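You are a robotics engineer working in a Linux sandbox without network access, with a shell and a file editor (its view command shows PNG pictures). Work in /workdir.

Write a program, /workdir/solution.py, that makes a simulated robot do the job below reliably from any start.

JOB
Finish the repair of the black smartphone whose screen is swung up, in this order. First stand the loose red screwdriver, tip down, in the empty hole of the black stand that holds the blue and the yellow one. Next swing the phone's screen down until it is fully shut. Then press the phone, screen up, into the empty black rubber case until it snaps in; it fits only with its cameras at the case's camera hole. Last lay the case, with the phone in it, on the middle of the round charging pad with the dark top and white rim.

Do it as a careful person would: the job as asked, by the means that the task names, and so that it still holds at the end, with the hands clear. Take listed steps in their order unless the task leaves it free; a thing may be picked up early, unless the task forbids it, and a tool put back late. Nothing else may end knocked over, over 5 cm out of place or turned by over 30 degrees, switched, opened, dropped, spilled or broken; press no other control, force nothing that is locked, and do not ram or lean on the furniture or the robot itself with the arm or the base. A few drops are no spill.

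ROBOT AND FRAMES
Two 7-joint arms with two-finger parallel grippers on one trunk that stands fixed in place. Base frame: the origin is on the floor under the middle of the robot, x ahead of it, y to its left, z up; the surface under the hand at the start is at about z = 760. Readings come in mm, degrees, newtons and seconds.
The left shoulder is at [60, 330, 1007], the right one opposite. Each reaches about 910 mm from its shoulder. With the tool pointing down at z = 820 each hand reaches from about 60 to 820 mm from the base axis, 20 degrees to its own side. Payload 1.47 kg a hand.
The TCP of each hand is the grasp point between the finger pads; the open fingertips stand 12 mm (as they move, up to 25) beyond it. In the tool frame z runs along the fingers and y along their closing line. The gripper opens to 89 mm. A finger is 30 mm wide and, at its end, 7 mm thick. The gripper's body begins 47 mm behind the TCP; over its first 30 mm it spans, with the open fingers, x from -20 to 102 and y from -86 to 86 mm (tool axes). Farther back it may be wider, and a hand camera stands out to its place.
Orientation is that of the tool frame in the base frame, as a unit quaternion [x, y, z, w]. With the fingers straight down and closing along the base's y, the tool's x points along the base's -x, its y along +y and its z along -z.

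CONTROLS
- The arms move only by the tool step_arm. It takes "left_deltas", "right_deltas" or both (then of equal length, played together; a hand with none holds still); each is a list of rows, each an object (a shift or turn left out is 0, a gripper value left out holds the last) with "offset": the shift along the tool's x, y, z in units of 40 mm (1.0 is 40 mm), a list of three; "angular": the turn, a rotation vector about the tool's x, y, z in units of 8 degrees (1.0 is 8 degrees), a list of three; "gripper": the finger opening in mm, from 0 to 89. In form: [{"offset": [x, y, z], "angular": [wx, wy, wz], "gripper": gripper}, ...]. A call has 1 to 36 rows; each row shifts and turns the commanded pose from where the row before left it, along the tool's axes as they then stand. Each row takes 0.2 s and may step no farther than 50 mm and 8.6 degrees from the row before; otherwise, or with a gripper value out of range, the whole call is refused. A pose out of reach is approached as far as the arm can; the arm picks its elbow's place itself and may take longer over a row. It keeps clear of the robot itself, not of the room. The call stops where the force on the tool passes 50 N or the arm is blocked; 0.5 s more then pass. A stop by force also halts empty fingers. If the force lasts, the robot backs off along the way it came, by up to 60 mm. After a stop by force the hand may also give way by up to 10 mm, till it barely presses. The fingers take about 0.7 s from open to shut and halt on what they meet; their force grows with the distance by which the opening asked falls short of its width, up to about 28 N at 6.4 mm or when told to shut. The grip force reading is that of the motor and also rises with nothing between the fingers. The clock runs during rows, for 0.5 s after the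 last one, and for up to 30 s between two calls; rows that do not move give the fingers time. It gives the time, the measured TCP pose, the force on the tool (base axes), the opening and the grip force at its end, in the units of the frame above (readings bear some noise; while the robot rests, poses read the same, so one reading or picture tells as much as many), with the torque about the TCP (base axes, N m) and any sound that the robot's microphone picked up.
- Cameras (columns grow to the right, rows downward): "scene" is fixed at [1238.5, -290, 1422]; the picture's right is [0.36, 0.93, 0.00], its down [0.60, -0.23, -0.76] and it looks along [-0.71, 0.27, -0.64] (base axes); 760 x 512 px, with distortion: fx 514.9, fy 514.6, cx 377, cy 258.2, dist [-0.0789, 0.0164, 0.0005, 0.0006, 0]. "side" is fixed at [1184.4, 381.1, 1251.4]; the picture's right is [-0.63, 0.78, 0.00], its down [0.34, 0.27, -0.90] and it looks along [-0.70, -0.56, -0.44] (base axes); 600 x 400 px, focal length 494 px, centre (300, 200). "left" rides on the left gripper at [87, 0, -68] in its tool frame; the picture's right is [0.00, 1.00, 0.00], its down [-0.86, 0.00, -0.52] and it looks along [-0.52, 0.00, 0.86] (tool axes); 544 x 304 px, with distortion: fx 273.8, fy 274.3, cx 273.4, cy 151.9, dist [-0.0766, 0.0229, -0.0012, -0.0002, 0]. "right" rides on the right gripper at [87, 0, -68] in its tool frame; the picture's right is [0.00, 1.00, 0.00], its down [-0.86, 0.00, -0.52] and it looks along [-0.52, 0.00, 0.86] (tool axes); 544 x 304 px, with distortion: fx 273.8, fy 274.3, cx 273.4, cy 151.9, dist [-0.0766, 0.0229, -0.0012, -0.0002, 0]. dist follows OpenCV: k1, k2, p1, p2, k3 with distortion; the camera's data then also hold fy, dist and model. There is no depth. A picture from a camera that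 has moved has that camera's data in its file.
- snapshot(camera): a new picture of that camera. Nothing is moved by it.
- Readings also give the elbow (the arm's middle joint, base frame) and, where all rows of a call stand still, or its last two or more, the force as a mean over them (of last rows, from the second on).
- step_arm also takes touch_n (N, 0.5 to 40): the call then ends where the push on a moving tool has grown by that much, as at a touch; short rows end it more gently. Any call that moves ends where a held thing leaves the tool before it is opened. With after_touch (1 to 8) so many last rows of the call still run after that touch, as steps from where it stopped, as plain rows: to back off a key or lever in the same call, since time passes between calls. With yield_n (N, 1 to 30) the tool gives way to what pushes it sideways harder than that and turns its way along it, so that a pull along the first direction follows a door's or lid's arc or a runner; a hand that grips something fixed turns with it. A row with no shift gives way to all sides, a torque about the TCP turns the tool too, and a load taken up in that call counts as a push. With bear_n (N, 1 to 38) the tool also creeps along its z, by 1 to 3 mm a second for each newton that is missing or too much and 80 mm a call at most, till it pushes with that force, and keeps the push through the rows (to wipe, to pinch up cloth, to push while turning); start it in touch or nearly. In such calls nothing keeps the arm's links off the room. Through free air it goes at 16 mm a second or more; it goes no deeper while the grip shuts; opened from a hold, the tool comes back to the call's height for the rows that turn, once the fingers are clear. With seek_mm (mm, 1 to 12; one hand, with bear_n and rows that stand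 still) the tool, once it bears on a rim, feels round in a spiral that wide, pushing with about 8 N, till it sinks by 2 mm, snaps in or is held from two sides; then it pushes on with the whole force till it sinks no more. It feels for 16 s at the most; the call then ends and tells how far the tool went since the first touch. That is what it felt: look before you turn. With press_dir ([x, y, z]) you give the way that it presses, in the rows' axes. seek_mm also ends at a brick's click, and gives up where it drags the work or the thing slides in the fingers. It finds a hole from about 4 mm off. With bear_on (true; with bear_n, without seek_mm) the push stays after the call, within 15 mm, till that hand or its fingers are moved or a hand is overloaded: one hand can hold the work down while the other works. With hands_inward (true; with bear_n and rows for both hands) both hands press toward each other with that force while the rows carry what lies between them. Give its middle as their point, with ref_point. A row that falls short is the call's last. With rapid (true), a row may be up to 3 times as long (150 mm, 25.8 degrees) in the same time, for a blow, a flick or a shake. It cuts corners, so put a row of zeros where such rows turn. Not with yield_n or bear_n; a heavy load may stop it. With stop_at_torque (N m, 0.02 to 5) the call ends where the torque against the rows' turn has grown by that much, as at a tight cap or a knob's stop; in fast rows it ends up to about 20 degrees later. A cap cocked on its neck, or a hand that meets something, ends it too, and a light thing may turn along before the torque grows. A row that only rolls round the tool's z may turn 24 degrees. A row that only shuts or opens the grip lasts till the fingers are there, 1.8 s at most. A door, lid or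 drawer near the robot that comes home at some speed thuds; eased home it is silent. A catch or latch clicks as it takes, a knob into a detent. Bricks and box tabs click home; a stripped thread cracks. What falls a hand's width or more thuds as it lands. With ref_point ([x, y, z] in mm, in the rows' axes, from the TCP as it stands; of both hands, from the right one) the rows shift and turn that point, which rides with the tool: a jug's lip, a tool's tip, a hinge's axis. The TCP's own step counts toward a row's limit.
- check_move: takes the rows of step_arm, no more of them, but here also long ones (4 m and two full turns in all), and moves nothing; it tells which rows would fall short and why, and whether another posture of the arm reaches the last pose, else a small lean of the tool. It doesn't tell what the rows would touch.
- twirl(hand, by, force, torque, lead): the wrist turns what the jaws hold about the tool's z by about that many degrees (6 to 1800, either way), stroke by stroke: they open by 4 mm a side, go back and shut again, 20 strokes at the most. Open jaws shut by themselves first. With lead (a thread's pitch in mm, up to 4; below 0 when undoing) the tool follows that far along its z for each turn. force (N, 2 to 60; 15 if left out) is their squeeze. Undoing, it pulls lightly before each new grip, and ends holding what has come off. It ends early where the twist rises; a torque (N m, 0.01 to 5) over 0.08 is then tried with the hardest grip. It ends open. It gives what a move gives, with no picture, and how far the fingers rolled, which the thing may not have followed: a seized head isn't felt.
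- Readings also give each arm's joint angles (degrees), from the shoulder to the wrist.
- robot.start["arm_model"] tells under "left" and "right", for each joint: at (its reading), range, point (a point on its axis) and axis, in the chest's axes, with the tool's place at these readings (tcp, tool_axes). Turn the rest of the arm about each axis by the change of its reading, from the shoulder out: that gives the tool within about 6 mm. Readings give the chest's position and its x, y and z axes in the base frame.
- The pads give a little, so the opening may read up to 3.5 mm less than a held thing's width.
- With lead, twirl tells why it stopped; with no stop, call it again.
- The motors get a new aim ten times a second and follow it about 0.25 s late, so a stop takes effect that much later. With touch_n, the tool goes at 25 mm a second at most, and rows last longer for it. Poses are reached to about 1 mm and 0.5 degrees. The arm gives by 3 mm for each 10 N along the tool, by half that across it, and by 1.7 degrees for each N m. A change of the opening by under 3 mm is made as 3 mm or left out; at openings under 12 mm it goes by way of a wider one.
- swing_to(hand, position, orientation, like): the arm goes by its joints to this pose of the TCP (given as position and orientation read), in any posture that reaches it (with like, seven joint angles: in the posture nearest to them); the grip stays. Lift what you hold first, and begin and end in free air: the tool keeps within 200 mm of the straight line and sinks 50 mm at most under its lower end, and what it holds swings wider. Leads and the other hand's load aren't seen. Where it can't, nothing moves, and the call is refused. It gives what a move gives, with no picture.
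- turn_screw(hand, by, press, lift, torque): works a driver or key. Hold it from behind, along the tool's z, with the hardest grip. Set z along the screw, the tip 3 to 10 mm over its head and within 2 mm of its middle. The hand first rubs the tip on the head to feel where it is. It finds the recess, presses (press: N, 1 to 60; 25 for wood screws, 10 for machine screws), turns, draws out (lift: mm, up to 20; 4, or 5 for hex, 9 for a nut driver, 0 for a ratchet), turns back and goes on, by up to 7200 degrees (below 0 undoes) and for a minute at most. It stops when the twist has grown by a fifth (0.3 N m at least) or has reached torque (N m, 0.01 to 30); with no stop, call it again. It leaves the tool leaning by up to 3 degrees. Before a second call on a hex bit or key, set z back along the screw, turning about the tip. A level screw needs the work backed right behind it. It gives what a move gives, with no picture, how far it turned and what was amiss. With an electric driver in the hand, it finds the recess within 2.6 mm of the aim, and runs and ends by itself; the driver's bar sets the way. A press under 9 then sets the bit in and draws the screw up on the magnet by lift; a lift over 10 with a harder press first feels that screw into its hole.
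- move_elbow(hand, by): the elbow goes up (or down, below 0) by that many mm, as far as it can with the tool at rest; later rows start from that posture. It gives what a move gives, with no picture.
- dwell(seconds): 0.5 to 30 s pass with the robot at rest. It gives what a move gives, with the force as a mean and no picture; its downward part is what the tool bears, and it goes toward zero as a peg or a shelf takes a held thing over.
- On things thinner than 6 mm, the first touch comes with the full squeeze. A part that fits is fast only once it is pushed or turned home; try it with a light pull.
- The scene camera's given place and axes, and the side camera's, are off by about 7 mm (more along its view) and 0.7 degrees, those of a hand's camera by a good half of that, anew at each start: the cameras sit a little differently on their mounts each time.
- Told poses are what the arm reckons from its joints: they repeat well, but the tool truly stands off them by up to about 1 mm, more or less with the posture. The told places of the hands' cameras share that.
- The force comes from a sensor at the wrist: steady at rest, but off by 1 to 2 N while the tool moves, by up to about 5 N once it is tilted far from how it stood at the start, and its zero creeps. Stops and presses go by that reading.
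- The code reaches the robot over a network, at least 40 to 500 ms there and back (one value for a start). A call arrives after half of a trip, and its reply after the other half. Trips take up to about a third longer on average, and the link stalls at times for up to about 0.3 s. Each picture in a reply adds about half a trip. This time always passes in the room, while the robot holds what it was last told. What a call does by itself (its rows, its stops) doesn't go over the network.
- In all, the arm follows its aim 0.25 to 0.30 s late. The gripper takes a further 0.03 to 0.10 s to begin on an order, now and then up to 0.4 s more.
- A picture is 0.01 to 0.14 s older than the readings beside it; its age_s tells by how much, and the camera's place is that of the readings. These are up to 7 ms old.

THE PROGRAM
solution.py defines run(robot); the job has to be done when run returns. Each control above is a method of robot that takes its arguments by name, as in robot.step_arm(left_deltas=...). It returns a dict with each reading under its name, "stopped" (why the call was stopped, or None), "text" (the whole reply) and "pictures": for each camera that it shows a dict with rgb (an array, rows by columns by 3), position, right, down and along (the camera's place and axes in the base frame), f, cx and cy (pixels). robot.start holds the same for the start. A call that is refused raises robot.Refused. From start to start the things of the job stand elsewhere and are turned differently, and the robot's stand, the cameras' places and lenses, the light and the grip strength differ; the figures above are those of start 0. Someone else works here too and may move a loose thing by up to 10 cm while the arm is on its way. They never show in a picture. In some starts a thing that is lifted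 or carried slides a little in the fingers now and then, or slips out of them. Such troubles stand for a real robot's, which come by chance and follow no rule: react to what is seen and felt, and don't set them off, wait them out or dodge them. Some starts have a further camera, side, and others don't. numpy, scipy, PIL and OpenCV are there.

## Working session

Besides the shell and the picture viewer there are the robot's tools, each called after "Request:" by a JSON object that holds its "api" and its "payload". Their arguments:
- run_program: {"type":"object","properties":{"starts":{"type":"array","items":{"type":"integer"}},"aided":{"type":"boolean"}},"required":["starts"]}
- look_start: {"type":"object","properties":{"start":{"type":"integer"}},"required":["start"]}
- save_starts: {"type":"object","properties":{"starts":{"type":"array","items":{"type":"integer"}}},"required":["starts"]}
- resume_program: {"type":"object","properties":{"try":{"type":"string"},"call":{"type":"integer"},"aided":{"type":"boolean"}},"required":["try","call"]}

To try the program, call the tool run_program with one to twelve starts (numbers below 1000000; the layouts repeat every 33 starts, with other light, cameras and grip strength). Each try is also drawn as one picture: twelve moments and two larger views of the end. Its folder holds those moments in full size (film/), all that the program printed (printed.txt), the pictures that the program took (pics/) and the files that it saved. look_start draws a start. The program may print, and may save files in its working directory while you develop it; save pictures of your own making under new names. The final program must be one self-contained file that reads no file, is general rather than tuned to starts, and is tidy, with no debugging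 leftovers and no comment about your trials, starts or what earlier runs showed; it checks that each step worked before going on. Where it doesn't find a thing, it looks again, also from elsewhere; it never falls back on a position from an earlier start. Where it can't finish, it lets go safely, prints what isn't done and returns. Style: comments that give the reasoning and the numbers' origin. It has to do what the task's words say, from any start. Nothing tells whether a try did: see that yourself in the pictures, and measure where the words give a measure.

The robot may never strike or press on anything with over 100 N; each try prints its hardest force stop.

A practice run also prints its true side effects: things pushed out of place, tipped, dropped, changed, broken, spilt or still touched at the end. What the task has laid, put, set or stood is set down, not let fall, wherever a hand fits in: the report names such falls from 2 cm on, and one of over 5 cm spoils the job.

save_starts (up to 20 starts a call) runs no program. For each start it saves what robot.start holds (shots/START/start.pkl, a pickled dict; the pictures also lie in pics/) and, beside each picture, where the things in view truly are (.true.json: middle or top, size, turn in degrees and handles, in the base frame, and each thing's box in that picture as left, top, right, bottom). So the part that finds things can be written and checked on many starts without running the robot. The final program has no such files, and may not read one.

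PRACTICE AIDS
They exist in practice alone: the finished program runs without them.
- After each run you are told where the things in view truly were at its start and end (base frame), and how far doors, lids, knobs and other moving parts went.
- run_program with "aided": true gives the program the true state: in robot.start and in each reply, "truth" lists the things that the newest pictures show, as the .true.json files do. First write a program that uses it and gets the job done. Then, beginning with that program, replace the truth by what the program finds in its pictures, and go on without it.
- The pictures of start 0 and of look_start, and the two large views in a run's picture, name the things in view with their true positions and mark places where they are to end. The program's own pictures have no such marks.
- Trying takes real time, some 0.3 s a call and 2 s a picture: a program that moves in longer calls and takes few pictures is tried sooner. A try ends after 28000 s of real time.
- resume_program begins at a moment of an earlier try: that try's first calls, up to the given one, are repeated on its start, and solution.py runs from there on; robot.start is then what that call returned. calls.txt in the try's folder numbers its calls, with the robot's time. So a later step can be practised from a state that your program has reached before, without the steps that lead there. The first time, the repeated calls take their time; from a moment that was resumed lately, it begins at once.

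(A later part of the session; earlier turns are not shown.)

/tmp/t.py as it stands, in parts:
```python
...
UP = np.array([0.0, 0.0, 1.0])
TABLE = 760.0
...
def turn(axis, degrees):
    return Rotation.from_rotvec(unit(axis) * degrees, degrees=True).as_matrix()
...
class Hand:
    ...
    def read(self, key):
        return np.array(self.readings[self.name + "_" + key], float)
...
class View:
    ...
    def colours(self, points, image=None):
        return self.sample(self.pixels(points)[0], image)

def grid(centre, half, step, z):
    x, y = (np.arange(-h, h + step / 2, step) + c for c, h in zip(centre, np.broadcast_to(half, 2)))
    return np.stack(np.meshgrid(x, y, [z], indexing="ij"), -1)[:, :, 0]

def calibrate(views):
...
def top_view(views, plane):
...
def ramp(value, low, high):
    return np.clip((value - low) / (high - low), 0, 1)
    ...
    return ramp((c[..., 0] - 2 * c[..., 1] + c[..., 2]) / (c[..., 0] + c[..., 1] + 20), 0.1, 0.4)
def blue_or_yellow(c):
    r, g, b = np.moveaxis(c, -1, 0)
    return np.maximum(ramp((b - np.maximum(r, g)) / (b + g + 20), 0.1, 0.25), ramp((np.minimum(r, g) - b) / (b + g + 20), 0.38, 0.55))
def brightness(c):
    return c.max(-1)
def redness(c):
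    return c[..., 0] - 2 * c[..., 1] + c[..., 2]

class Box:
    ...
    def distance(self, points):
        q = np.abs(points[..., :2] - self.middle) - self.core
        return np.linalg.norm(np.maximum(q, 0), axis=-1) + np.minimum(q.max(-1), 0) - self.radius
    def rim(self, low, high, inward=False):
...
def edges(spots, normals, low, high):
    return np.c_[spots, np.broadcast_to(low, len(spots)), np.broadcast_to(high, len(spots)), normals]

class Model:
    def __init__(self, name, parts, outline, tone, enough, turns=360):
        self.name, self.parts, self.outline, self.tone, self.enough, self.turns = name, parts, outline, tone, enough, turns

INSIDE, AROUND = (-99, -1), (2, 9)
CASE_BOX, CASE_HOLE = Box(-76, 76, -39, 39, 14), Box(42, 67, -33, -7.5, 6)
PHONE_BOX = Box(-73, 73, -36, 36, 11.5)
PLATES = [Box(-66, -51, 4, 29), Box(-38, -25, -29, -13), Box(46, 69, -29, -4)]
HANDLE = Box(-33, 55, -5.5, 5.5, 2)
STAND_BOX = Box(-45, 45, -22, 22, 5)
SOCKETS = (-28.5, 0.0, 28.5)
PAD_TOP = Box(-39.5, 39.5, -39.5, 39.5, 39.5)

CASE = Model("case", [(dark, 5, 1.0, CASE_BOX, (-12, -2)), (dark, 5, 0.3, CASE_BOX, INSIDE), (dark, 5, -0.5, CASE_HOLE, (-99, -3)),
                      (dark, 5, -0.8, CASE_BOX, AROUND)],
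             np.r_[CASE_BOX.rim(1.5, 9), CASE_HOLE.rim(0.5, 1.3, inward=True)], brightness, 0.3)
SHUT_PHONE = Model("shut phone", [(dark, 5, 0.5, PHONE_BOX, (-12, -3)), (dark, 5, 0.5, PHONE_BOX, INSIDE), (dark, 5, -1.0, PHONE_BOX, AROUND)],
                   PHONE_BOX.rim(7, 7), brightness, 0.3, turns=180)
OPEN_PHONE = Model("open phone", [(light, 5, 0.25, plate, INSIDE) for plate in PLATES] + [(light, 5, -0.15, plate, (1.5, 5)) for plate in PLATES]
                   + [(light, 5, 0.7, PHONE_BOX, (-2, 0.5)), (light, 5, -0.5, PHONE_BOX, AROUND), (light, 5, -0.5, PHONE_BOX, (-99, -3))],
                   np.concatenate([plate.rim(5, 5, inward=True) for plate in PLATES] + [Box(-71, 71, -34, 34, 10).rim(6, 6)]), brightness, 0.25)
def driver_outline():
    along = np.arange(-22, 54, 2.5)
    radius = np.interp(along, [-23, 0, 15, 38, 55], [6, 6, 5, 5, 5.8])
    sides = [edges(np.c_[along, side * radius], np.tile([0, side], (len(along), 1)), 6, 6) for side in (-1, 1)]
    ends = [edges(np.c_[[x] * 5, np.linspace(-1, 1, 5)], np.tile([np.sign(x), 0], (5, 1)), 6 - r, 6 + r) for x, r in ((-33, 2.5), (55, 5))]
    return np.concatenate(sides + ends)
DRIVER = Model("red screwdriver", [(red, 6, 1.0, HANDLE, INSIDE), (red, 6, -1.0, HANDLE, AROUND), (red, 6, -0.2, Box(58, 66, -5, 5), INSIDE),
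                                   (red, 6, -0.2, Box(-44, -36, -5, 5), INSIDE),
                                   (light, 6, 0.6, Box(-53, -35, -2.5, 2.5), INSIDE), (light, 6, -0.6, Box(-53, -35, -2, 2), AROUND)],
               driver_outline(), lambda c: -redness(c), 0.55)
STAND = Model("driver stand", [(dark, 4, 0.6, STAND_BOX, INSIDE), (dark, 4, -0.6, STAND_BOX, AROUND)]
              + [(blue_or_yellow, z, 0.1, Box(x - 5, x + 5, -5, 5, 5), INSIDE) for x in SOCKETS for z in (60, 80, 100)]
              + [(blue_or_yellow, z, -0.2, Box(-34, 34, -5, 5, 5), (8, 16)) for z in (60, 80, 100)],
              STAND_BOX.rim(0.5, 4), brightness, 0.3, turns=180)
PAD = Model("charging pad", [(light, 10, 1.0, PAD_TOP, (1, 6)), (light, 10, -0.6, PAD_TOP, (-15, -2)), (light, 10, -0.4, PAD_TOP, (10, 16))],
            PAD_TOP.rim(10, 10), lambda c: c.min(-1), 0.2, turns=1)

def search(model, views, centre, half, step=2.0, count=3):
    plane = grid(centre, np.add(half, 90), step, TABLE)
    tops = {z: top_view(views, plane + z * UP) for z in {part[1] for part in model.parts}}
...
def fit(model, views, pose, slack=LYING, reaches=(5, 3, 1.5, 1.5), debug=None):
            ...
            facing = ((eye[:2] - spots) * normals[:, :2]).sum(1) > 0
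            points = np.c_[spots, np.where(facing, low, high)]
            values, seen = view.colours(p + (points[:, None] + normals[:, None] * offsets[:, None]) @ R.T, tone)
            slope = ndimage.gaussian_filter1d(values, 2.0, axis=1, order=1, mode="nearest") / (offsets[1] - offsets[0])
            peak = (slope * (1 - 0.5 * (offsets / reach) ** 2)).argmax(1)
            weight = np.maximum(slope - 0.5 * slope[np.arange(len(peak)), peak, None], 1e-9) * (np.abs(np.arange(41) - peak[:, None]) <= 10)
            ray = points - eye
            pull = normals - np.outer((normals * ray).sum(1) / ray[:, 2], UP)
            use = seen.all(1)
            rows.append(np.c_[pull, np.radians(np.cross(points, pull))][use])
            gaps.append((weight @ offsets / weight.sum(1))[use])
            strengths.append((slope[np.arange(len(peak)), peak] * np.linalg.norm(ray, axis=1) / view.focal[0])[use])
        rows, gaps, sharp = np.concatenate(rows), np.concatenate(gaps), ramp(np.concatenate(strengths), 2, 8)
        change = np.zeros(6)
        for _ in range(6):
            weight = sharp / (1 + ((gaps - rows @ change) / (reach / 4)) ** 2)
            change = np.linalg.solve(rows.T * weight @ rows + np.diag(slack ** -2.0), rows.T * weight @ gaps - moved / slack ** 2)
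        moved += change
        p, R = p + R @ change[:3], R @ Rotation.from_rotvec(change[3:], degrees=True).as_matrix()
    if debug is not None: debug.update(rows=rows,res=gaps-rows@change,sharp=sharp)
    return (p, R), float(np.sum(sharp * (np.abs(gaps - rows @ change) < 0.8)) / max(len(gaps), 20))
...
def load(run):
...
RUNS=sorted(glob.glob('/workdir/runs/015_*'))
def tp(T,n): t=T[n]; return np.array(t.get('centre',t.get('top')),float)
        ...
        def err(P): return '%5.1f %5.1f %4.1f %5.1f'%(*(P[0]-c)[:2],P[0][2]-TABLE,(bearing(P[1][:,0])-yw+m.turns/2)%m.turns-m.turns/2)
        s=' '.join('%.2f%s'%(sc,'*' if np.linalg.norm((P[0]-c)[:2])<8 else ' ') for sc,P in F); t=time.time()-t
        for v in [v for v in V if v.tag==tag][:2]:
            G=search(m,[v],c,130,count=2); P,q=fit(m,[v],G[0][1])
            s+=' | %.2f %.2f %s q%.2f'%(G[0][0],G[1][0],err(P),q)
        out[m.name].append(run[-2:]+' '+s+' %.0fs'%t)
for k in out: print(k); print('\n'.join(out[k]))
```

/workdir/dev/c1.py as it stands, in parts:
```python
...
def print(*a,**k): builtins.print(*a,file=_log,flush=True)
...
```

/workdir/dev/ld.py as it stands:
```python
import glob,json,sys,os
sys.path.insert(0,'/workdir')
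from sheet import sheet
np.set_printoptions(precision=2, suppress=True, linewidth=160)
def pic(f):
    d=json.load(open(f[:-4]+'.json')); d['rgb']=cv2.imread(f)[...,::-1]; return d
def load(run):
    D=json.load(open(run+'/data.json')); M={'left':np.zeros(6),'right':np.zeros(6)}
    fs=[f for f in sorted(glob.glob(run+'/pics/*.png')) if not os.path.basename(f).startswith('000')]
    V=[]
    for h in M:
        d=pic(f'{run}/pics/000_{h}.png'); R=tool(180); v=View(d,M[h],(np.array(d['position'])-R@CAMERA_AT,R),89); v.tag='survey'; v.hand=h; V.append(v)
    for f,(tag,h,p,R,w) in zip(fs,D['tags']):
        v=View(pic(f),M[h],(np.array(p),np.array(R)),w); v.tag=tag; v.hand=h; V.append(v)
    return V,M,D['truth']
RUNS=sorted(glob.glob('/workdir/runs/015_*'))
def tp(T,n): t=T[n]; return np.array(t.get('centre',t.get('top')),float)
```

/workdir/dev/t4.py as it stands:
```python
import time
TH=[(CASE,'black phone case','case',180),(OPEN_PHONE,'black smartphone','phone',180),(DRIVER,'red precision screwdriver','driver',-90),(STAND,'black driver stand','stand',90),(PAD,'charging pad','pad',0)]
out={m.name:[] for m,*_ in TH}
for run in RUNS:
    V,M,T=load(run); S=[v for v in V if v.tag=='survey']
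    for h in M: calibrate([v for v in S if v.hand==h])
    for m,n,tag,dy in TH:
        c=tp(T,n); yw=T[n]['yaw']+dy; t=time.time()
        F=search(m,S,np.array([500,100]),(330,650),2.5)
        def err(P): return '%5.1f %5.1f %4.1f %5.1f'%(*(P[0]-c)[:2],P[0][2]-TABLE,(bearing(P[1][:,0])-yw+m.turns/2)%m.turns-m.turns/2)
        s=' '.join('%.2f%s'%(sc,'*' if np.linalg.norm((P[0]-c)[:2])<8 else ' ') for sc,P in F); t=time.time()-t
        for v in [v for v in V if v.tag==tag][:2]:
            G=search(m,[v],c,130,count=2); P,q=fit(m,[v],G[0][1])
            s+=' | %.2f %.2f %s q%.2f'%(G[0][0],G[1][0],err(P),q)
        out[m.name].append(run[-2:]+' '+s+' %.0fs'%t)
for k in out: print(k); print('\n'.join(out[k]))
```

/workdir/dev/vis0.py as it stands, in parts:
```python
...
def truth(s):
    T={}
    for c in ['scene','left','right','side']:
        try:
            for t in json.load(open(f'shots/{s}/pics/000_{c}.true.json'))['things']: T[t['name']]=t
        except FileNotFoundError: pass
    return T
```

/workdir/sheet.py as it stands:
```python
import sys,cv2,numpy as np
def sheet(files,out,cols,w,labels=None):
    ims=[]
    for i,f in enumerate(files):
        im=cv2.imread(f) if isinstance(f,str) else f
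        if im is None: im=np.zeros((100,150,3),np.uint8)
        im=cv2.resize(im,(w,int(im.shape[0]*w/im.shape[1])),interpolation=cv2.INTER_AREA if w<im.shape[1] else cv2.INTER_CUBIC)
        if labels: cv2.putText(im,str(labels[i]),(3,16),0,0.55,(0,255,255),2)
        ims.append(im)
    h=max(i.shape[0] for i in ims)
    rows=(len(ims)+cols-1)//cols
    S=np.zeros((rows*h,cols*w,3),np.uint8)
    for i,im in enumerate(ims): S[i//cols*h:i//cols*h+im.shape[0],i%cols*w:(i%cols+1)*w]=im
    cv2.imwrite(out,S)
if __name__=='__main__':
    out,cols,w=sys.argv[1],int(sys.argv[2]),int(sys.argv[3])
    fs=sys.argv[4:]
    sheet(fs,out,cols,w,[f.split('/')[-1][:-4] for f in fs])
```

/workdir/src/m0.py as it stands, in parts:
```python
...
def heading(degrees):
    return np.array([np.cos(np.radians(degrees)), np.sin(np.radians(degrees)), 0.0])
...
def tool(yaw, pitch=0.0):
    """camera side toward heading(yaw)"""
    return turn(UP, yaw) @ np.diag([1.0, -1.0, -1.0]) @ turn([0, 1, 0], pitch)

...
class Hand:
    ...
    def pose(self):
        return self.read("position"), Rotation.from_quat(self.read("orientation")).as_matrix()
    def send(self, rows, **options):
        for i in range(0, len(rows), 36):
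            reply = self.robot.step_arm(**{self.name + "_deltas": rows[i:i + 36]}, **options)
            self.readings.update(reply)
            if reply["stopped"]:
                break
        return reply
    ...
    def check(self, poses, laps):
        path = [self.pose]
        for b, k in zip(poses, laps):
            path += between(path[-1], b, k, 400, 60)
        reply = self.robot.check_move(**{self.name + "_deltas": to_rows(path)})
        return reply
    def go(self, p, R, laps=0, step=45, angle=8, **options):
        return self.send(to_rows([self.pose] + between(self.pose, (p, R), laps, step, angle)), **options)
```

```bash
cd /workdir; python3 - <<'E'
s=open('src/v1.py').read()
a=s.index("def blue_or_yellow"); b=s.index("def brightness")
s=s[:a]+'''def blue(c):
    return ramp((c[..., 2] - c[..., :2].max(-1)) / (c[..., 2] + c[..., 1] + 20), 0.1, 0.25)
def yellow(c):
    return ramp((c[..., :2].min(-1) - c[..., 2]) / (c[..., 2] + c[..., 1] + 20), 0.38, 0.55)
'''+s[b:]
a=s.index("class Model"); b=s.index("LYING =")
s=s[:a]+'''class Model:
    def __init__(self, name, tests, outline, tone, enough, turns=360, tall=None):
        self.name, self.tests, self.outline, self.tone = name, tests, outline, tone
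        self.enough, self.turns, self.tall = enough, turns, tall

INSIDE, AROUND = (-99, -1), (2, 8)
CASE_BOX, CASE_HOLE = Box(-76, 76, -39, 39, 14), Box(42, 67, -33, -7.5, 6)
PHONE_BOX = Box(-73, 73, -36, 36, 11.5)
PLATES = [Box(-66, -51, 4, 29), Box(-38, -25, -29, -13), Box(46, 69, -29, -4)]
HANDLE = Box(-33, 55, -5.5, 5.5, 2)
STAND_BOX = Box(-45, 45, -22, 22, 5)
SOCKETS = (-28.5, 0.0, 28.5)
PAD_TOP = Box(-39.5, 39.5, -39.5, 39.5, 39.5)

CASE = Model("case", [(dark, 5, CASE_BOX, (-12, -2), AROUND), (dark, 5, CASE_BOX, INSIDE, AROUND), (dark, 2, CASE_HOLE, (1.5, 6), (-99, -3))],
             np.r_[CASE_BOX.rim(1.5, 9), CASE_HOLE.rim(0.5, 1.3, inward=True)], brightness, 0.3)
SHUT_PHONE = Model("shut phone", [(dark, 5, PHONE_BOX, (-12, -3), AROUND), (dark, 5, PHONE_BOX, INSIDE, AROUND)],
                   PHONE_BOX.rim(7, 7), brightness, 0.3, turns=180)
OPEN_PHONE = Model("open phone", [(light, 5, plate, INSIDE, (1, 4)) for plate in PLATES]
                   + [(light, 5, PHONE_BOX, (-2, 0.5), AROUND), (dark, 5, PHONE_BOX, (-7, -3), (-1.5, 0.5))],
                   np.concatenate([plate.rim(5, 5, inward=True) for plate in PLATES] + [Box(-71, 71, -34, 34, 10).rim(6, 6)]), brightness, 0.25,
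                   tall=(Box(-73, 73, -46, -35), 80))
def driver_outline():
    along = np.arange(-22, 54, 2.5)
    radius = np.interp(along, [-23, 0, 15, 38, 55], [6, 6, 5, 5, 5.8])
    sides = [edges(np.c_[along, side * radius], np.tile([0, side], (len(along), 1)), 6, 6) for side in (-1, 1)]
    ends = [edges(np.c_[[x] * 5, np.linspace(-1, 1, 5)], np.tile([np.sign(x), 0], (5, 1)), 6 - r, 6 + r) for x, r in ((-33, 2.5), (55, 5))]
    return np.concatenate(sides + ends)
DRIVER = Model("red screwdriver", [(red, 6, HANDLE, INSIDE, AROUND), (red, 6, Box(35, 55, -5, 5), INSIDE, AROUND), (red, 6, Box(-33, -13, -5, 5), INSIDE, AROUND),
                                   (light, 6, Box(-54, -35, -2.5, 2.5), INSIDE, (1, 5))],
               driver_outline(), lambda c: -redness(c), 0.55)
STAND = Model("driver stand", [(dark, 4, STAND_BOX, INSIDE, AROUND)]
              + [(colour, z, Box(-33, 33, -5, 5, 5), (-99, 0), (10, 18)) for colour in (blue, yellow) for z in (65, 100)],
              np.concatenate([STAND_BOX.rim(0.5, 4)] + [Box(x - 7, x + 7, -7, 7, 1).rim(42, 42) for x in SOCKETS]), brightness, 0.3, turns=180,
              tall=(Box(-40, 40, -11.5, 11.5), 41))
PAD = Model("charging pad", [(light, 10, PAD_TOP, (1, 6), (-8, -2)), (light, 10, PAD_TOP, (1, 6), (-35, -8)), (light, 10, PAD_TOP, (1, 6), (10, 16))],
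            PAD_TOP.rim(10, 10), lambda c: c.min(-1), 0.2, turns=1)

def search(model, views, centre, half, step=2.0, count=3):
    plane = grid(centre, np.add(half, 90), step, TABLE)
    tops = {z: top_view(views, plane + z * UP) for z in {test[1] for test in model.tests}}
    maps = [np.where(tops[z][1], shade(tops[z][0]), 0.3 * (shade in (dark, light))).astype(np.float32) for shade, z, *_ in model.tests]
    spots = grid((0, 0), step * (88 // step), step, 0)
    yaws, scores = np.arange(0, model.turns, 4), []
    for yaw in yaws:
        product = 1.0
        for shades, (_, _, box, *bands) in zip(maps, model.tests):
            d = box.distance(spots @ turn(UP, yaw))
            more, less = (ramp(d - inner, -step / 2, step / 2) - ramp(d - outer, -step / 2, step / 2) for inner, outer in bands)
            product = product * np.maximum(cv2.filter2D(shades, -1, (more / more.sum() - less / less.sum()).astype(np.float32)), 0.01)
        scores.append(product)
    best, which = np.max(scores, 0) ** (1 / len(maps)), np.argmax(scores, 0)
    best[(np.abs(plane[..., :2] - centre[:2]) > half).any(-1)] = -1
    found = []
    for _ in range(count):
        at = np.unravel_index(best.argmax(), best.shape)
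        found.append((float(best[at]), (plane[at], turn(UP, yaws[which[at]]))))
        best[np.linalg.norm(plane - plane[at], axis=2) < 50] = -1
    return found

'''+s[b:]
s=s.replace("""            use = seen.all(1)
""","""            use = seen.all(1)
            if model.tall:
                box, top = model.tall
                climb = np.linspace(0, 1, 12)[:, None] * (top - points[:, 2]) / ray[:, 2]
                use &= (points[:, 2] > top) | (box.distance(points + climb[..., None] * ray) > 0).all(0)
""")
open('src/v1.py','w').write(s)
s=open('dev/t4.py').read()
s=s.replace("s=' '.join('%.2f%s'%(sc,","s=' '.join('%.2f/%.1f%s'%(sc,fit(m,sorted(S,key=lambda v:np.linalg.norm(v.place-P[0]))[:4],P)[1],")
s=s.replace("s+=' | %.2f %.2f %s q%.2f'%(G[0][0],G[1][0],err(P),q)","s+=' | %.2f %.2f %s q%.1f'%(G[0][0],G[1][0],err(P) if m is STAND else int(np.linalg.norm((P[0]-c)[:2])),q)").replace("+' %.0fs'%t","")
open('dev/t4.py','w').write(s)
E
cat src/m0.py src/v0.py src/v1.py dev/ld.py dev/t4.py > /tmp/t.py; time python3 /tmp/t.py | sed 's/0\././g'
```

```text
case
t0 .48/1.0* .33/.3  .33/.2  | .54 .29 1 q.9 | .54 .21 1 q1.0
10 .50/.9* .36/.2  .33/.2  | .55 .28 1 q.9 | .52 .26 1 q.9
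13 .41/.9* .34/.2  .32/.2  | .47 .31 1 q.9 | .46 .26 2 q.9
15 .53/.5  .45/.9* .32/.1  | .51 .28 1 q.8 | .52 .22 0 q.9
17 .42/.9* .37/.1  .32/.2  | .54 .28 1 q.9 | .52 .26 1 q.9
21 .37/.9* .33/.2  .33/.2  | .56 .35 1 q.9 | .50 .25 0 q.9
23 .44/.9* .34/.2  .34/.2  | .49 .28 1 q.9 | .51 .25 2 q.9
t6 .55/.9* .34/.2  .31/.2  | .59 .32 1 q.9 | .52 .30 1 q1.0
open phone
t0 .38/.7* .15/.3  .14/.3  | .48 .12 0 q.9 | .51 .12 0 q.8
10 .41/.7* .14/.3  .13/.4  | .41 .11 2 q.9 | .48 .13 2 q.8
13 .38/.7* .15/.3  .14/.6  | .42 .11 1 q.8 | .51 .13 1 q.8
15 .34/.8* .16/.3  .15/.3  | .32 .13 1 q.9 | .45 .13 0 q.8
17 .14/.3  .13/.4  .12/.6  | .46 .14 1 q.9 | .48 .18 1 q.8
21 .41/.8* .15/.4  .14/.3  | .45 .11 1 q.9 | .51 .12 1 q.8
23 .38/.7* .14/.3  .14/.3  | .46 .11 1 q.9 | .45 .17 1 q.8
t6 .42/.7* .14/.3  .13/.3  | .43 .11 1 q.9 | .51 .12 0 q.8
red screwdriver
t0 .78/1.0* .34/.5  .33/.1  | .78 .16 0 q.9
10 .69/1.0* .34/.5  .25/.5  | .78 .17 2 q1.0
13 .75/1.0* .39/.5  .36/.1  | .81 .17 2 q1.0
15 .73/1.0* .39/.4  .38/.4  | .78 .20 1 q1.0
17 .62/.9* .40/.4  .30/.5  | .81 .17 1 q.9
21 .75/1.0* .37/.1  .34/.5  | .75 .17 1 q.9
23 .75/1.0* .38/.4  .29/.3  | .74 .16 2 q.9
t6 .76/1.0* .39/.5  .30/.1  | .80 .16 2 q1.0
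driver stand
t0 .21/.5  .09/.3  .06/.3  | .16 .04  15.4  -9.9 -.4  2.5 q.3 | .15 .03  11.5 -1.9 -.5 -22.4 q.3
10 .20/.4  .08/.2  .06/.3  | .17 .04  12.7  -9.7  .5  23.9 q.2 | .13 .03   9.8  -8.4  .2 -29.2 q.3
13 .19/.4  .08/.2  .05/.2  | .17 .04  15.9 -1.2  .7  23.1 q.3 | .14 .03  11.8 -1.5 -1.0 -24.6 q.3
15 .14/.2  .05/.2  .05/.3  | .20 .04  21.2   3.3 -.0  12.7 q.2 | .12 .02  1.1   1.2  .0  18.5 q.2
17 .15/.3  .04/.4  .04/.3  | .18 .04  18.5   4.5  .3  12.7 q.3 | .12 .03   2.4  -5.2 -.2  32.9 q.2
21 .19/.3  .07/.2  .05/.2  | .17 .04  14.4 -11.7  .6  24.0 q.3 | .15 .03  1.0 -1.9 -.6 -25.1 q.3
23 .17/.6* .08/.2  .06/.2  | .16 .03  13.1  -9.2  .2  26.7 q.2 | .14 .03  1.3 -11.5 -.4 -23.9 q.2
t6 .19/.8* .09/.3  .06/.2  | .17 .03  13.4 -11.2 -.4  21.0 q.2 | .15 .04  11.9 -13.3 -.1 -22.1 q.2
charging pad
t0 .58/1.0* .31/.4  .22/.2  | .63 .15 2 q1.0 | .72 .26 2 q1.0
10 .59/1.0* .29/.5  .20/.2  | .66 .27 1 q1.0 | .66 .22 0 q1.0
13 .56/.9* .29/.5  .21/.1  | .67 .16 1 q.9 | .65 .28 2 q1.0
15 .53/.8* .25/.5  .24/.4  | .54 .32 1 q.9 | .67 .28 1 q1.0
17 .49/.9* .22/.0  .20/.5  | .52 .31 1 q.9 | .62 .30 0 q1.0
21 .55/.9* .29/.5  .20/.1  | .65 .15 1 q.9 | .65 .25 0 q.9
23 .63/1.0* .28/.2  .27/.4  | .62 .17 0 q1.0 | .59 .15 1 q.9
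t6 .63/1.0* .29/.6  .28/.3  | .78 .20 0 q1.0 | .67 .15 0 q1.0
real	3m3.756s
user	2m59.279s
sys	0m5.417s
```

```bash
cd /workdir; python3 - <<'E'
import json,glob,numpy as np
seen={}
for r in glob.glob('runs/015_*/data.json'):
    T=json.load(open(r))['truth']; h=np.array(T['front driver stand hole']['top']); a=np.radians(T['front driver stand hole']['yaw']+135)
    R=np.array([[np.cos(a),np.sin(a)],[-np.sin(a),np.cos(a)]])
    for n,t in T.items():
        top=t.get('top_z') or t.get('foot_top_z',[0,0])[1] or t.get('centre',[0,0,0])[2]
        if top>778 and 'centre' in t: seen[n]=((R@(np.array(t['centre'])-h)[:2]).round().astype(int).tolist(),top,t.get('size'))
for n,v in sorted(seen.items(),key=lambda kv:np.hypot(*kv[1][0])):
    if np.hypot(*v[0])<800: print(n,*v)
E
python3 - <<'E'
s=open('/workdir/src/v1.py').read()
s=s.replace('''[(dark, 4, STAND_BOX, INSIDE, AROUND)]
              + [(colour, z, Box(-33, 33, -5, 5, 5), (-99, 0), (10, 18)) for colour in (blue, yellow) for z in (65, 100)],''','''[(dark, 4, STAND_BOX, INSIDE, AROUND), (dark, 4, STAND_BOX, (-5, -1), (1, 5))]
              + [(colour, 80, Box(-36, 36, -8, 8, 8), (-99, 0), (30, 40), 0.03) for colour in (blue, yellow)],''')
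s=s.replace("for shades, (_, _, box, *bands) in zip(maps, model.tests):","for shades, test in zip(maps, model.tests):\n            box, bands, cap = test[2], test[3:5], (test[5:] or (1,))[0]")
s=s.replace("product = product * np.maximum(cv2.filter2D(shades, -1, (more / more.sum() - less / less.sum()).astype(np.float32)), 0.01)","product = product * np.clip(cv2.filter2D(shades, -1, (more / more.sum() - less / less.sum()).astype(np.float32)) / cap, 0.01, 1)")
open('/workdir/src/v1.py','w').write(s)
E
cd /workdir; sed 's/^out=/TH=TH[3:4]; out=/' dev/t4.py | cat src/m0.py src/v0.py src/v1.py dev/ld.py - > /tmp/t.py; time python3 /tmp/t.py | sed 's/0\././g'
```

```text
black driver stand [20, -20] 802.0 [44.0, 90.0, 42.0]
blue precision screwdriver [23, -20] 874.0 [12.0, 12.0, 110.0]
yellow precision screwdriver [42, -40] 874.0 [12.0, 12.0, 110.0]
clear zip bag [123, 13] 779.0 None
wireless charging pad cord [163, -66] 790.0 None
wireless charging pad plug [197, -168] 793.0 [36.0, 40.0, 43.0]
phone screen [125, 230] 804.0 None
alcohol pump dish [387, 30] 838.0 None
alcohol pump pot [387, 30] 828.0 [58.0, 58.0, 68.0]
black computer mouse [301, 496] 794.0 [98.0, 55.0, 33.0]
right mouse button [330, 490] 780.0 None
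left mouse button [318, 518] 781.0 None
yellow oil bottle cap [340, 685] 843.0 [13.0, 13.0, 30.0]
microscope head [535, 569] 972.0 None
driver stand
t0 .72/.7* .30/.3  .26/.2  | .60 .12   .9  -.1 -.6   .0 q.8 | .70 .13  -.0  -1.1 -.6  -.2 q.7
10 .67/.6* .27/.2  .22/.3  | .64 .13  -1.4   1.8 -1.6  -.0 q.7 | .69 .14  -1.9   .3 -.9  -.4 q.6
13 .69/.7* .29/.3  .15/.2  | .59 .13   1.0   1.2 -.7   .4 q.7 | .69 .14   .8   .3 -.5  -.2 q.6
15 .76/.7* .30/.4  .22/.3  | .67 .16   .1  -1.4 -.8  -.2 q.7 | .60 .11   .2  -1.2 -1.0  -.2 q.7
17 .68/.7* .27/.2  .17/.4  | .60 .13  -.0  -.1 -.0   .1 q.7 | .67 .13   .0  -1.4 -.2  -.1 q.7
21 .69/.7* .23/.4  .16/.3  | .60 .13  -.5  -.5 -.3   .2 q.8 | .68 .14  -.8  -.9 -.4   .0 q.8
23 .66/.6* .25/.3  .18/.1  | .59 .12  -.9   2.1 -.9  -.0 q.7 | .61 .25  -1.2   1.5  .1   .0 q.7
t6 .66/.8* .18/.4  .16/.9  | .63 .13  -.1  -.6 -1.1   .2 q.7 | .69 .14   .5  -.7 -.3  -.5 q.6
real	0m36.038s
user	0m34.913s
sys	0m1.549s
```

```bash
cd /workdir; cat > src/v2.py <<'E'

def dark_obstacles(views, pad):
    plane = grid(pad, 170, 2.0, pad[2])
    disc = grid(pad, 24, 3.0, pad[2])
    tones = []
    for view in views:
        tone = brightness(cv2.GaussianBlur(view.rgb, None, 0.6))
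        tones.append(tone / np.median(view.colours(disc, tone)[0]))
    found = []
    for height in np.arange(3, 46, 2.0):
        tone, seen = map(np.array, zip(*(v.colours(plane + height * UP, t) for v, t in zip(views, tones))))
        found.append((plane + height * UP)[((tone * seen).max(0) < 0.8) & (seen.sum(0) >= min(3, len(views)))])
    return np.concatenate(found)

def ways_onto_pad(views, pad, obstacles):
    plane = grid(pad, 220, 2.0, TABLE)
    rough, count = 0, 1e-3
    for view in views:
        colour, seen = view.colours(plane)
        seen = cv2.erode(seen.astype(np.uint8), np.ones((7, 7)))
        contrast = cv2.morphologyEx(cv2.GaussianBlur(colour, None, 0.8), cv2.MORPH_GRADIENT, np.ones((5, 5))).max(2)
        rough, count = rough + seen * ramp(contrast, 15, 40), count + seen
    rough = ((rough + 5e-4) / count * (np.linalg.norm((plane - pad)[..., :2], axis=2) > 52))[::3, ::3]
    ways = []
    for yaw in range(0, 360, 10):
        local, ground = (obstacles - pad) @ turn(UP, yaw), (plane[::3, ::3] - pad) @ turn(UP, yaw)
        for slide, grip in itertools.product((0, 30, 60, 90, 120), (5, 18, 30)):
            swept = Box(-76 - slide, 76, -39, 39, 14)
            room = min(np.hypot(np.maximum(swept.distance(local), 0), 2 * np.maximum(local[:, 2] - 11, 0)).min(initial=99),
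                       CASE_BOX.distance(local + [slide, 0, 0]).min(initial=99),
                       Box(-15 - grip - slide, 15 - grip, -52, 52).distance(local).min(initial=99))
            clutter = rough[swept.distance(ground) < 15].sum() * 36 / 1000
            ways.append((min(room, 10) - clutter - slide / 40 - grip / 20, yaw, slide, grip, room))
    return sorted(ways, reverse=True)
E
cat > dev/t5.py <<'E'
import time
ims=[]
for run in RUNS:
    V,M,T=load(run); S=[v for v in V if v.tag=='survey']; W=[v for v in V if v.tag=='pad']
    for h in M: calibrate([v for v in S+W if v.hand==h])
    P,q=fit(PAD,W,search(PAD,W,tp(T,'charging pad'),40)[0][1]); pad=P[0]+10*UP
    t=time.time(); O=dark_obstacles(W,pad); ways=ways_onto_pad(W,pad,O)
    print(run[-2:],pad-tp(T,'charging pad'),len(O),np.round(ways[0],1),np.round(ways[1],1),'%.0fs'%(time.time()-t))
    pl=grid(pad,180,0.8,770); im=(top_view(W,pl)[0]*0.8).astype(np.uint8)[...,::-1].copy()
    for o in O[np.argsort(-O[:,2])]:
        i=((o-pl[0,0])/0.8).astype(int); h=o[2]-pad[2]
        cv2.rectangle(im,(i[1]-1,i[0]-1),(i[1]+1,i[0]+1),(0,0,255) if h<11 else (0,255,255) if h<15 else (0,255,0) if h<21 else (255,255,0),-1)
    _,yaw,slide,grip,room=ways[0]
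    for b in (Box(-76-slide,76,-39,39,14),Box(-15-grip,15-grip,-52,52,1)):
        e=b.rim(0,0); pts=((pad+np.c_[e[:,:2],e[:,2]]@turn(UP,yaw).T-pl[0,0])/0.8).astype(int)
        cv2.polylines(im,[cv2.convexHull(pts[:,1::-1].astype(np.int32).copy())],True,(255,255,255))
    ims.append(np.ascontiguousarray(im[::-1,::-1]))
sheet(ims,'v/a.png',4,451,[r[-2:] for r in RUNS])
E
cat src/m0.py src/v0.py src/v1.py src/v2.py dev/ld.py dev/t5.py > /tmp/t.py; python3 /tmp/t.py
```

```text
t0 [-1.8  -0.99 -3.25] 2357 [ -5.3 180.   30.    5.    0. ] [ -5.4 190.   30.    5.    0. ] 1s
10 [ 0.68  0.82 -0.53] 8228 [  0.4 190.   90.   30.    7.6] [ -0.1 200.   90.   30.    7. ] 1s
13 [ 1.08 -0.8  -0.79] 3258 [-10.1 330.   60.    5.    0. ] [-10.8 330.   60.   18.    0. ] 1s
15 [-0.01 -1.54 -0.76] 6020 [ -6.1 230.   60.    5.    0. ] [ -6.1 240.   60.    5.    0. ] 1s
17 [-0.09 -0.17  0.47] 13594 [ -6.6 240.   60.    5.    0. ] [ -6.7 250.   60.    5.    0. ] 2s
21 [-0.43  0.69 -0.84] 3146 [-13.6 330.   60.    5.   -3.1] [-14.1  20.   90.   30.   -3.4] 1s
23 [ 0.59 -0.24 -2.37] 4782 [  3.7 200.   90.   18.   14. ] [  3.6 190.   90.   18.   10.2] 1s
t6 [-0.47  0.69 -1.19] 5541 [  1.7 210.   90.   30.    9.6] [  1.  210.  120.   30.    9.6] 1s
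```

View /workdir/v/a.png

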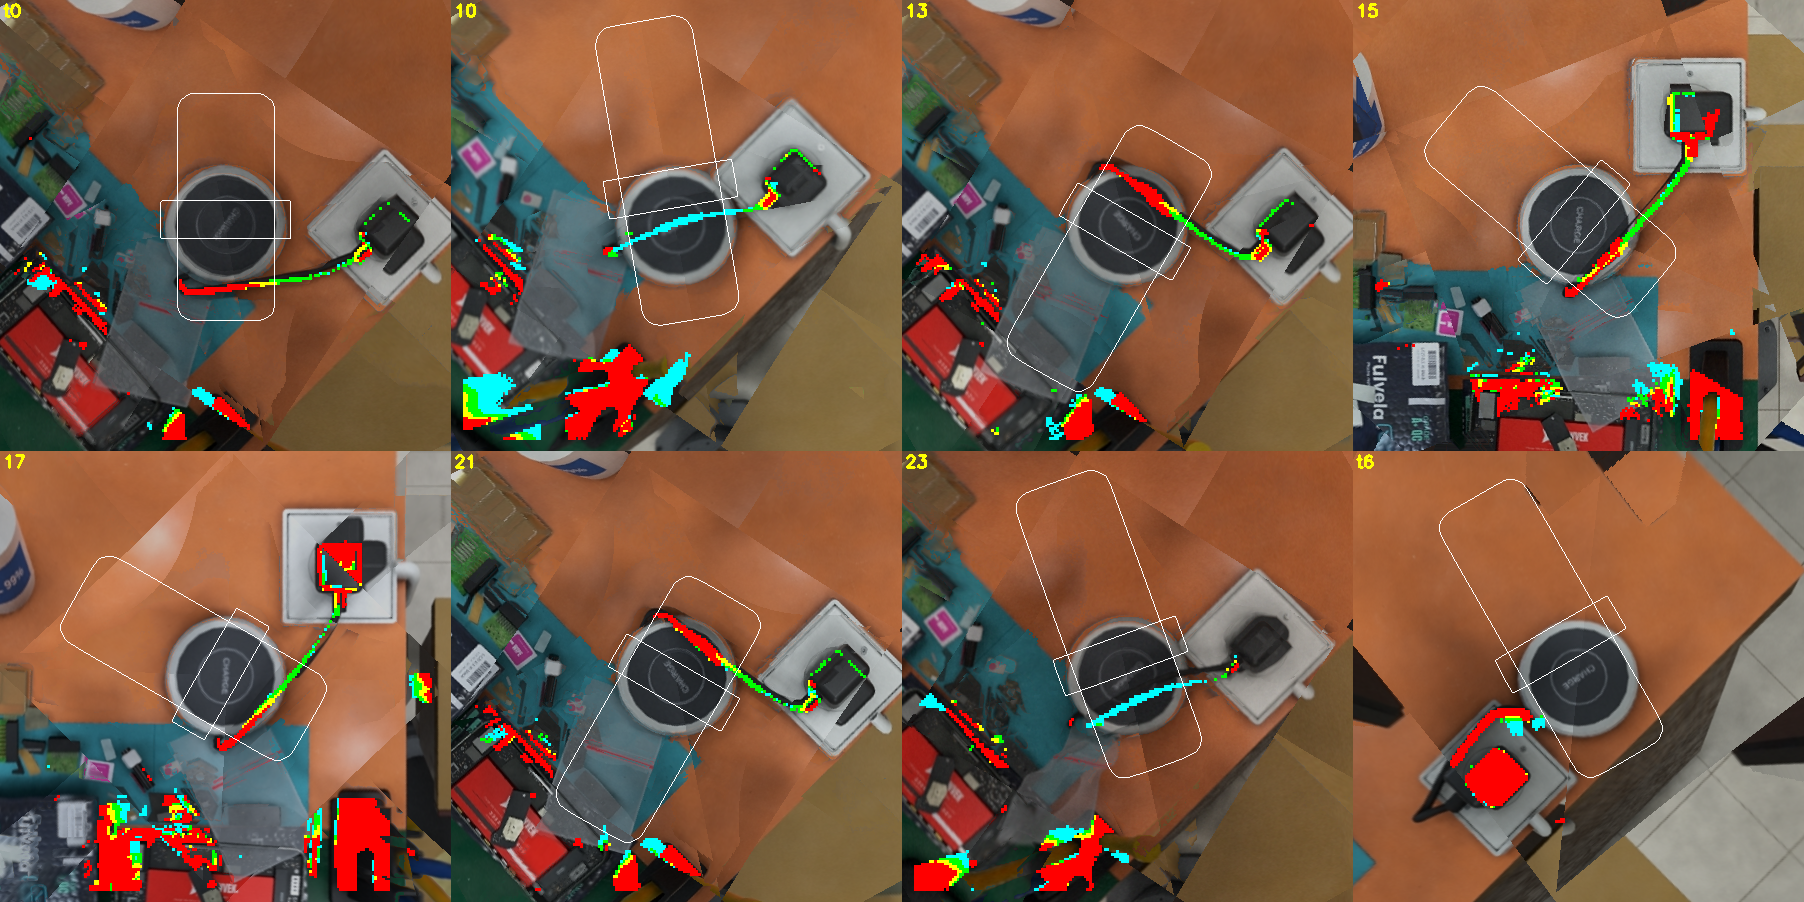

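```bash
cd /workdir; cat > dev/c3.py <<'E'
import builtins, json, time
np.set_printoptions(precision=1, suppress=True, linewidth=160)
_log=open('log.txt','w')
def print(*a,**k): builtins.print(*a,file=_log,flush=True)
def run(robot):
    rd=dict(robot.start); truth={}
    h=Hand(robot,'right' if rd['right_position'][2]<1000 else 'left',rd)
    def st(tag,c=None):
        r=robot.snapshot(camera=c or h.name); rd.update(r)
        for t in r['truth']: truth[t['name']]=t
        p=truth['charging pad'];c=truth.get('wireless charging pad cord',{'centre':0,'top_z':0})
        print(tag,h.pose[0],h.read('force'),'pad',p['top'],p['yaw'],'cord',c['centre'],c['top_z']); return np.array(p['top']),np.array(c['centre'])
    def visit(p,R,**kw):
        for worst,laps,w in h.ways([(p,R)]):
            if any('short' in k for k in h.check([(p,R)],laps)): print('no'); continue
            return h.go(p,R,laps[0],**kw)
    pad,c=st('start'); b={40:-30,35:-30,174:-135,177:-130,115:-160,134:-160}[int(round(truth['charging pad']['yaw']))]
    R=tool(b+90)
    for reach in (45,60):
        d=heading(b); p=pad+UP*(23.8+2)-d*(5 if b!=-160 else 25)
        visit(p+UP*125,R); h.send([{'gripper':0}]); h.go(p,R,step=20)
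        for r in (reach-20,reach): h.go(pad+UP*25.8+d*r,R,step=4); st('push%d'%r)
        h.go(p,R,step=6); h.go(p+UP*125+R[:,0]*40,R); h.send([{'gripper':89}]); pad,c=st('after')
E
cat src/m0.py dev/c3.py > solution.py; tail -1 runs/015_start21/calls.txt runs/015_start15/calls.txt 2>/dev/null || for s in 21 15; do tail -n1 runs/015_start$s/calls.txt; done
```

```text
63 65.8 s snapshot
61 80.3 s snapshot
```

Request:
{"api": "resume_program", "payload": {"try": "015_start21", "call": 63, "aided": true}}

```text
start 21: the program ran to its end; ended at 100 s after 25 calls; force stops 0; side effects: none; picture: runs/016_start21/film.png
truly, at the start (base frame, mm): red precision screwdriver middle [573.0, 205.0, 766.0], turned -135.0 degrees; front driver stand hole top [404.0, -178.0, 764.0], turned -135.0 degrees; phone screen middle [530.0, 52.0, 804.0], turned to 95.0 degrees (shut 0.0, open 115.0); black phone case middle [314.0, -41.0, 765.0], turned 56.0 degrees; charging pad top [603.0, -219.0, 770.0], turned 35.0 degrees; yellow precision screwdriver middle [447.0, -218.0, 819.0], turned -135.0 degrees; blue precision screwdriver middle [428.0, -198.0, 819.0], turned -135.0 degrees; clear zip bag middle [530.0, -162.0, 766.0], its own corners [[484.0, -108.0, 775.0], [461.0, -178.0, 769.0], [575.0, -217.0, 760.0], [601.0, -147.0, 762.0]], 100% lying open; grey loudspeaker middle [509.0, -155.0, 763.0], turned -135.0 degrees; black driver stand middle [424.0, -198.0, 781.0], turned -135.0 degrees; black speaker module middle [490.0, -87.0, 772.0], turned 163.0 degrees; black sub board middle [544.0, -133.0, 762.0], turned -135.0 degrees; opened phone middle [493.0, -92.0, 767.0], turned -139.0 degrees; grey earpiece flex middle [561.0, -150.0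, 762.0], turned -135.0 degrees; red phone battery middle [486.0, -84.0, 768.0], turned -139.0 degrees; flat screen pouch middle [494.0, -91.0, 762.0], turned -134.0 degrees
truly, at the end (base frame, mm): red precision screwdriver middle [573.0, 205.0, 766.0], turned -135.0 degrees; front driver stand hole top [404.0, -178.0, 764.0], turned -135.0 degrees; phone screen middle [530.0, 52.0, 804.0], turned to 95.0 degrees (shut 0.0, open 115.0); black phone case middle [314.0, -41.0, 765.0], turned 56.0 degrees; charging pad top [649.0, -239.0, 769.0], turned -6.0 degrees; wireless charging pad middle [649.0, -239.0, 764.0], turned -6.0 degrees; wireless charging pad cord middle [638.0, -280.0, 782.0]; black test plug middle [600.0, -117.0, 766.0], turned 170.0 degrees; pale plastic spacer middle [629.0, -112.0, 762.0], turned -135.0 degrees; alcohol pump dish middle [792.0, -148.0, 838.0], slid to -0.0 (shut 0.0, open 6.0); small chip card middle [581.0, -137.0, 762.0], turned -135.0 degrees; grey earpiece flex middle [561.0, -150.0, 762.0], turned -135.0 degrees; pink wipe sachet middle [622.0, -91.0, 762.0], turned -143.0 degrees; fifth organiser lid middle [715.0, -92.0, 777.0], turned to -0.0 degrees (shut 0.0, open 120.0); small adapter board middle [649.0, -79.0, 764.0], turned -135.0 degrees; teal silicone mat middle [631.0, -83.0, 761.0], turned -135.0 degrees
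truly, parts that move: phone screen turns from 0 (shut) to 115 (open) degrees: 95 at the start, 95 to 95 on the way, 95 at the end; screen connector turns from 0 (shut) to 45 (open) degrees: 0 at the start, 0 to 0 on the way, 0 at the end; battery connector turns from 0 (shut) to 45 (open) degrees: 0 at the start, 0 to 0 on the way, 0 at the end; right mouse button slides from 0 (shut) to 1 (open) mm: -0 at the start, -0 to -0 on the way, -0 at the end; alcohol pump dish slides from 0 (shut) to 6 (open) mm: -0 at the start, -0 to -0 on the way, -0 at the end; fifth organiser lid turns from 0 (shut) to 120 (open) degrees: -0 at the start, -0 to -0 on the way, -0 at the end
```

Request:
{"api": "resume_program", "payload": {"try": "015_start10", "call": 63, "aided": true}}

```text
start 10: the program ran to its end; ended at 109 s after 25 calls; force stops 0; side effects: none; picture: runs/017_start10/film.png
truly, at the start (base frame, mm): red precision screwdriver middle [608.0, 241.0, 766.0], turned -135.0 degrees; front driver stand hole top [440.0, -143.0, 764.0], turned -135.0 degrees; phone screen middle [565.0, 88.0, 804.0], turned to 95.0 degrees (shut 0.0, open 115.0); black phone case middle [392.0, -32.0, 765.0], turned -128.0 degrees; charging pad top [597.0, -219.0, 770.0], turned 115.0 degrees; blue precision screwdriver middle [463.0, -163.0, 819.0], turned -135.0 degrees; yellow precision screwdriver middle [483.0, -182.0, 819.0], turned -135.0 degrees; black phone battery middle [535.0, 122.0, 763.0], turned -143.0 degrees; black smartphone middle [542.0, 118.0, 763.0], turned -143.0 degrees; battery connector middle [543.0, 94.0, 764.0], turned to 0.0 degrees (shut 0.0, open 45.0); screen connector middle [560.0, 108.0, 764.0], turned to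 0.0 degrees (shut 0.0, open 45.0); black driver stand middle [460.0, -163.0, 781.0], turned -135.0 degrees; case side button middle [440.0, -34.0, 765.0], slid to -0.0 (shut 0.0, open 1.0); black speaker module middle [525.0, -51.0, 772.0], turned 163.0 degrees; red phone battery middle [521.0, -49.0, 768.0], turned -139.0 degrees; opened phone middle [528.0, -56.0, 767.0], turned -139.0 degrees
truly, at the end (base frame, mm): red precision screwdriver middle [608.0, 241.0, 766.0], turned -135.0 degrees; front driver stand hole top [440.0, -143.0, 764.0], turned -135.0 degrees; phone screen middle [565.0, 88.0, 804.0], turned to 95.0 degrees (shut 0.0, open 115.0); black phone case middle [392.0, -32.0, 765.0], turned -128.0 degrees; charging pad top [559.0, -257.0, 769.0], turned -155.0 degrees; wireless charging pad cord middle [552.0, -273.0, 790.0]; wireless charging pad plug middle [636.0, -311.0, 772.0], turned -135.0 degrees; wireless charging pad middle [559.0, -257.0, 764.0], turned -155.0 degrees; yellow precision screwdriver middle [483.0, -182.0, 819.0], turned -135.0 degrees; blue precision screwdriver middle [463.0, -163.0, 819.0], turned -135.0 degrees; clear zip bag middle [555.0, -139.0, 765.0], its own corners [[505.0, -87.0, 774.0], [485.0, -157.0, 762.0], [605.0, -190.0, 761.0], [624.0, -119.0, 761.0]], 100% lying open; grey earpiece flex middle [596.0, -115.0, 762.0], turned -135.0 degrees; grey loudspeaker middle [544.0, -120.0, 763.0], turned -135.0 degrees; small chip card middle [616.0, -102.0, 762.0], turned -135.0 degrees; black driver stand middle [460.0, -163.0, 781.0], turned -135.0 degrees; black sub board middle [579.0, -98.0, 762.0], turned -135.0 degrees
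truly, parts that move: phone screen turns from 0 (shut) to 115 (open) degrees: 95 at the start, 95 to 95 on the way, 95 at the end; battery connector turns from 0 (shut) to 45 (open) degrees: 0 at the start, 0 to 0 on the way, 0 at the end; screen connector turns from 0 (shut) to 45 (open) degrees: 0 at the start, 0 to 0 on the way, 0 at the end; case side button slides from 0 (shut) to 1 (open) mm: -0 at the start, -0 to -0 on the way, -0 at the end; right mouse button slides from 0 (shut) to 1 (open) mm: -0 at the start, -0 to -0 on the way, -0 at the end
```

```bash
cd /workdir; F=""; for R in $(ls -dt runs/* | head -2); do cat $R/log.txt | sed 's/\.0\b//g'; F="$F $(ls $R/pics/*_right.png | tail -7 | sed -n '1p;3p;4p;7p')"; done; python3 sheet.py v/a.png 4 440 $F
```

```text
start [ 558.7 -194.1  919.6] [ 0.   0.3 -0.2] pad [597, -219, 770] 115 cord [594, -215, 791] 801
push25 [ 574.2 -227.2  796.4] [ 1.8  1.  -0.3] pad [571, -235, 770] 155 cord [559, -239, 790] 799
push45 [ 554.6 -234.9  795.6] [ 3.2  0.7 -0.1] pad [561, -242, 770] 173 cord [550, -253, 789] 798
after [ 634.2 -247.9  920.9] [0.1 0.4 0.1] pad [569, -240, 770] 168 cord [559, -244, 790] 799
push40 [ 532.2 -253.4  796.1] [ 1.8  1.5 -0.3] pad [555, -254, 769] -161 cord [547, -272, 789] 799
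push60 [ 511.6 -260.5  795.4] [ 0.9  0.9 -0.3] pad [556, -257, 769] -156 cord [550, -274, 789] 799
after [ 606. -269.  921.] [-0.2  0.3 -0.2] pad [559, -257, 769] -155 cord [552, -273, 790] 799
start [ 564.9 -194.7  920.1] [ 0.3  0.1 -0.5] pad [603, -219, 770] 35 cord [617, -255, 782] 791
push25 [ 624.8 -230.7  795.6] [-0.6  0.4  0.4] pad [608, -216, 770] 27 cord [621, -258, 781] 791
push45 [ 641.3 -241.8  796.2] [-1.3  0.8  0.5] pad [627, -220, 769] 10 cord [631, -268, 781] 791
after [ 618.3 -182.1  920.4] [ 0.   0.2 -0.3] pad [627, -221, 769] 10 cord [628, -266, 782] 791
push40 [ 661.2 -240.7  794.9] [-1.7  0.7  0.8] pad [636, -226, 769] 4 cord [635, -272, 781] 791
push60 [ 678.9 -250.9  794.7] [-1.4  0.6  0. ] pad [650, -239, 769] -5 cord [640, -282, 782] 791
after [ 641.5 -183.7  920.3] [ 0.4  0.1 -0.3] pad [649, -239, 769] -6 cord [638, -280, 782] 791
```

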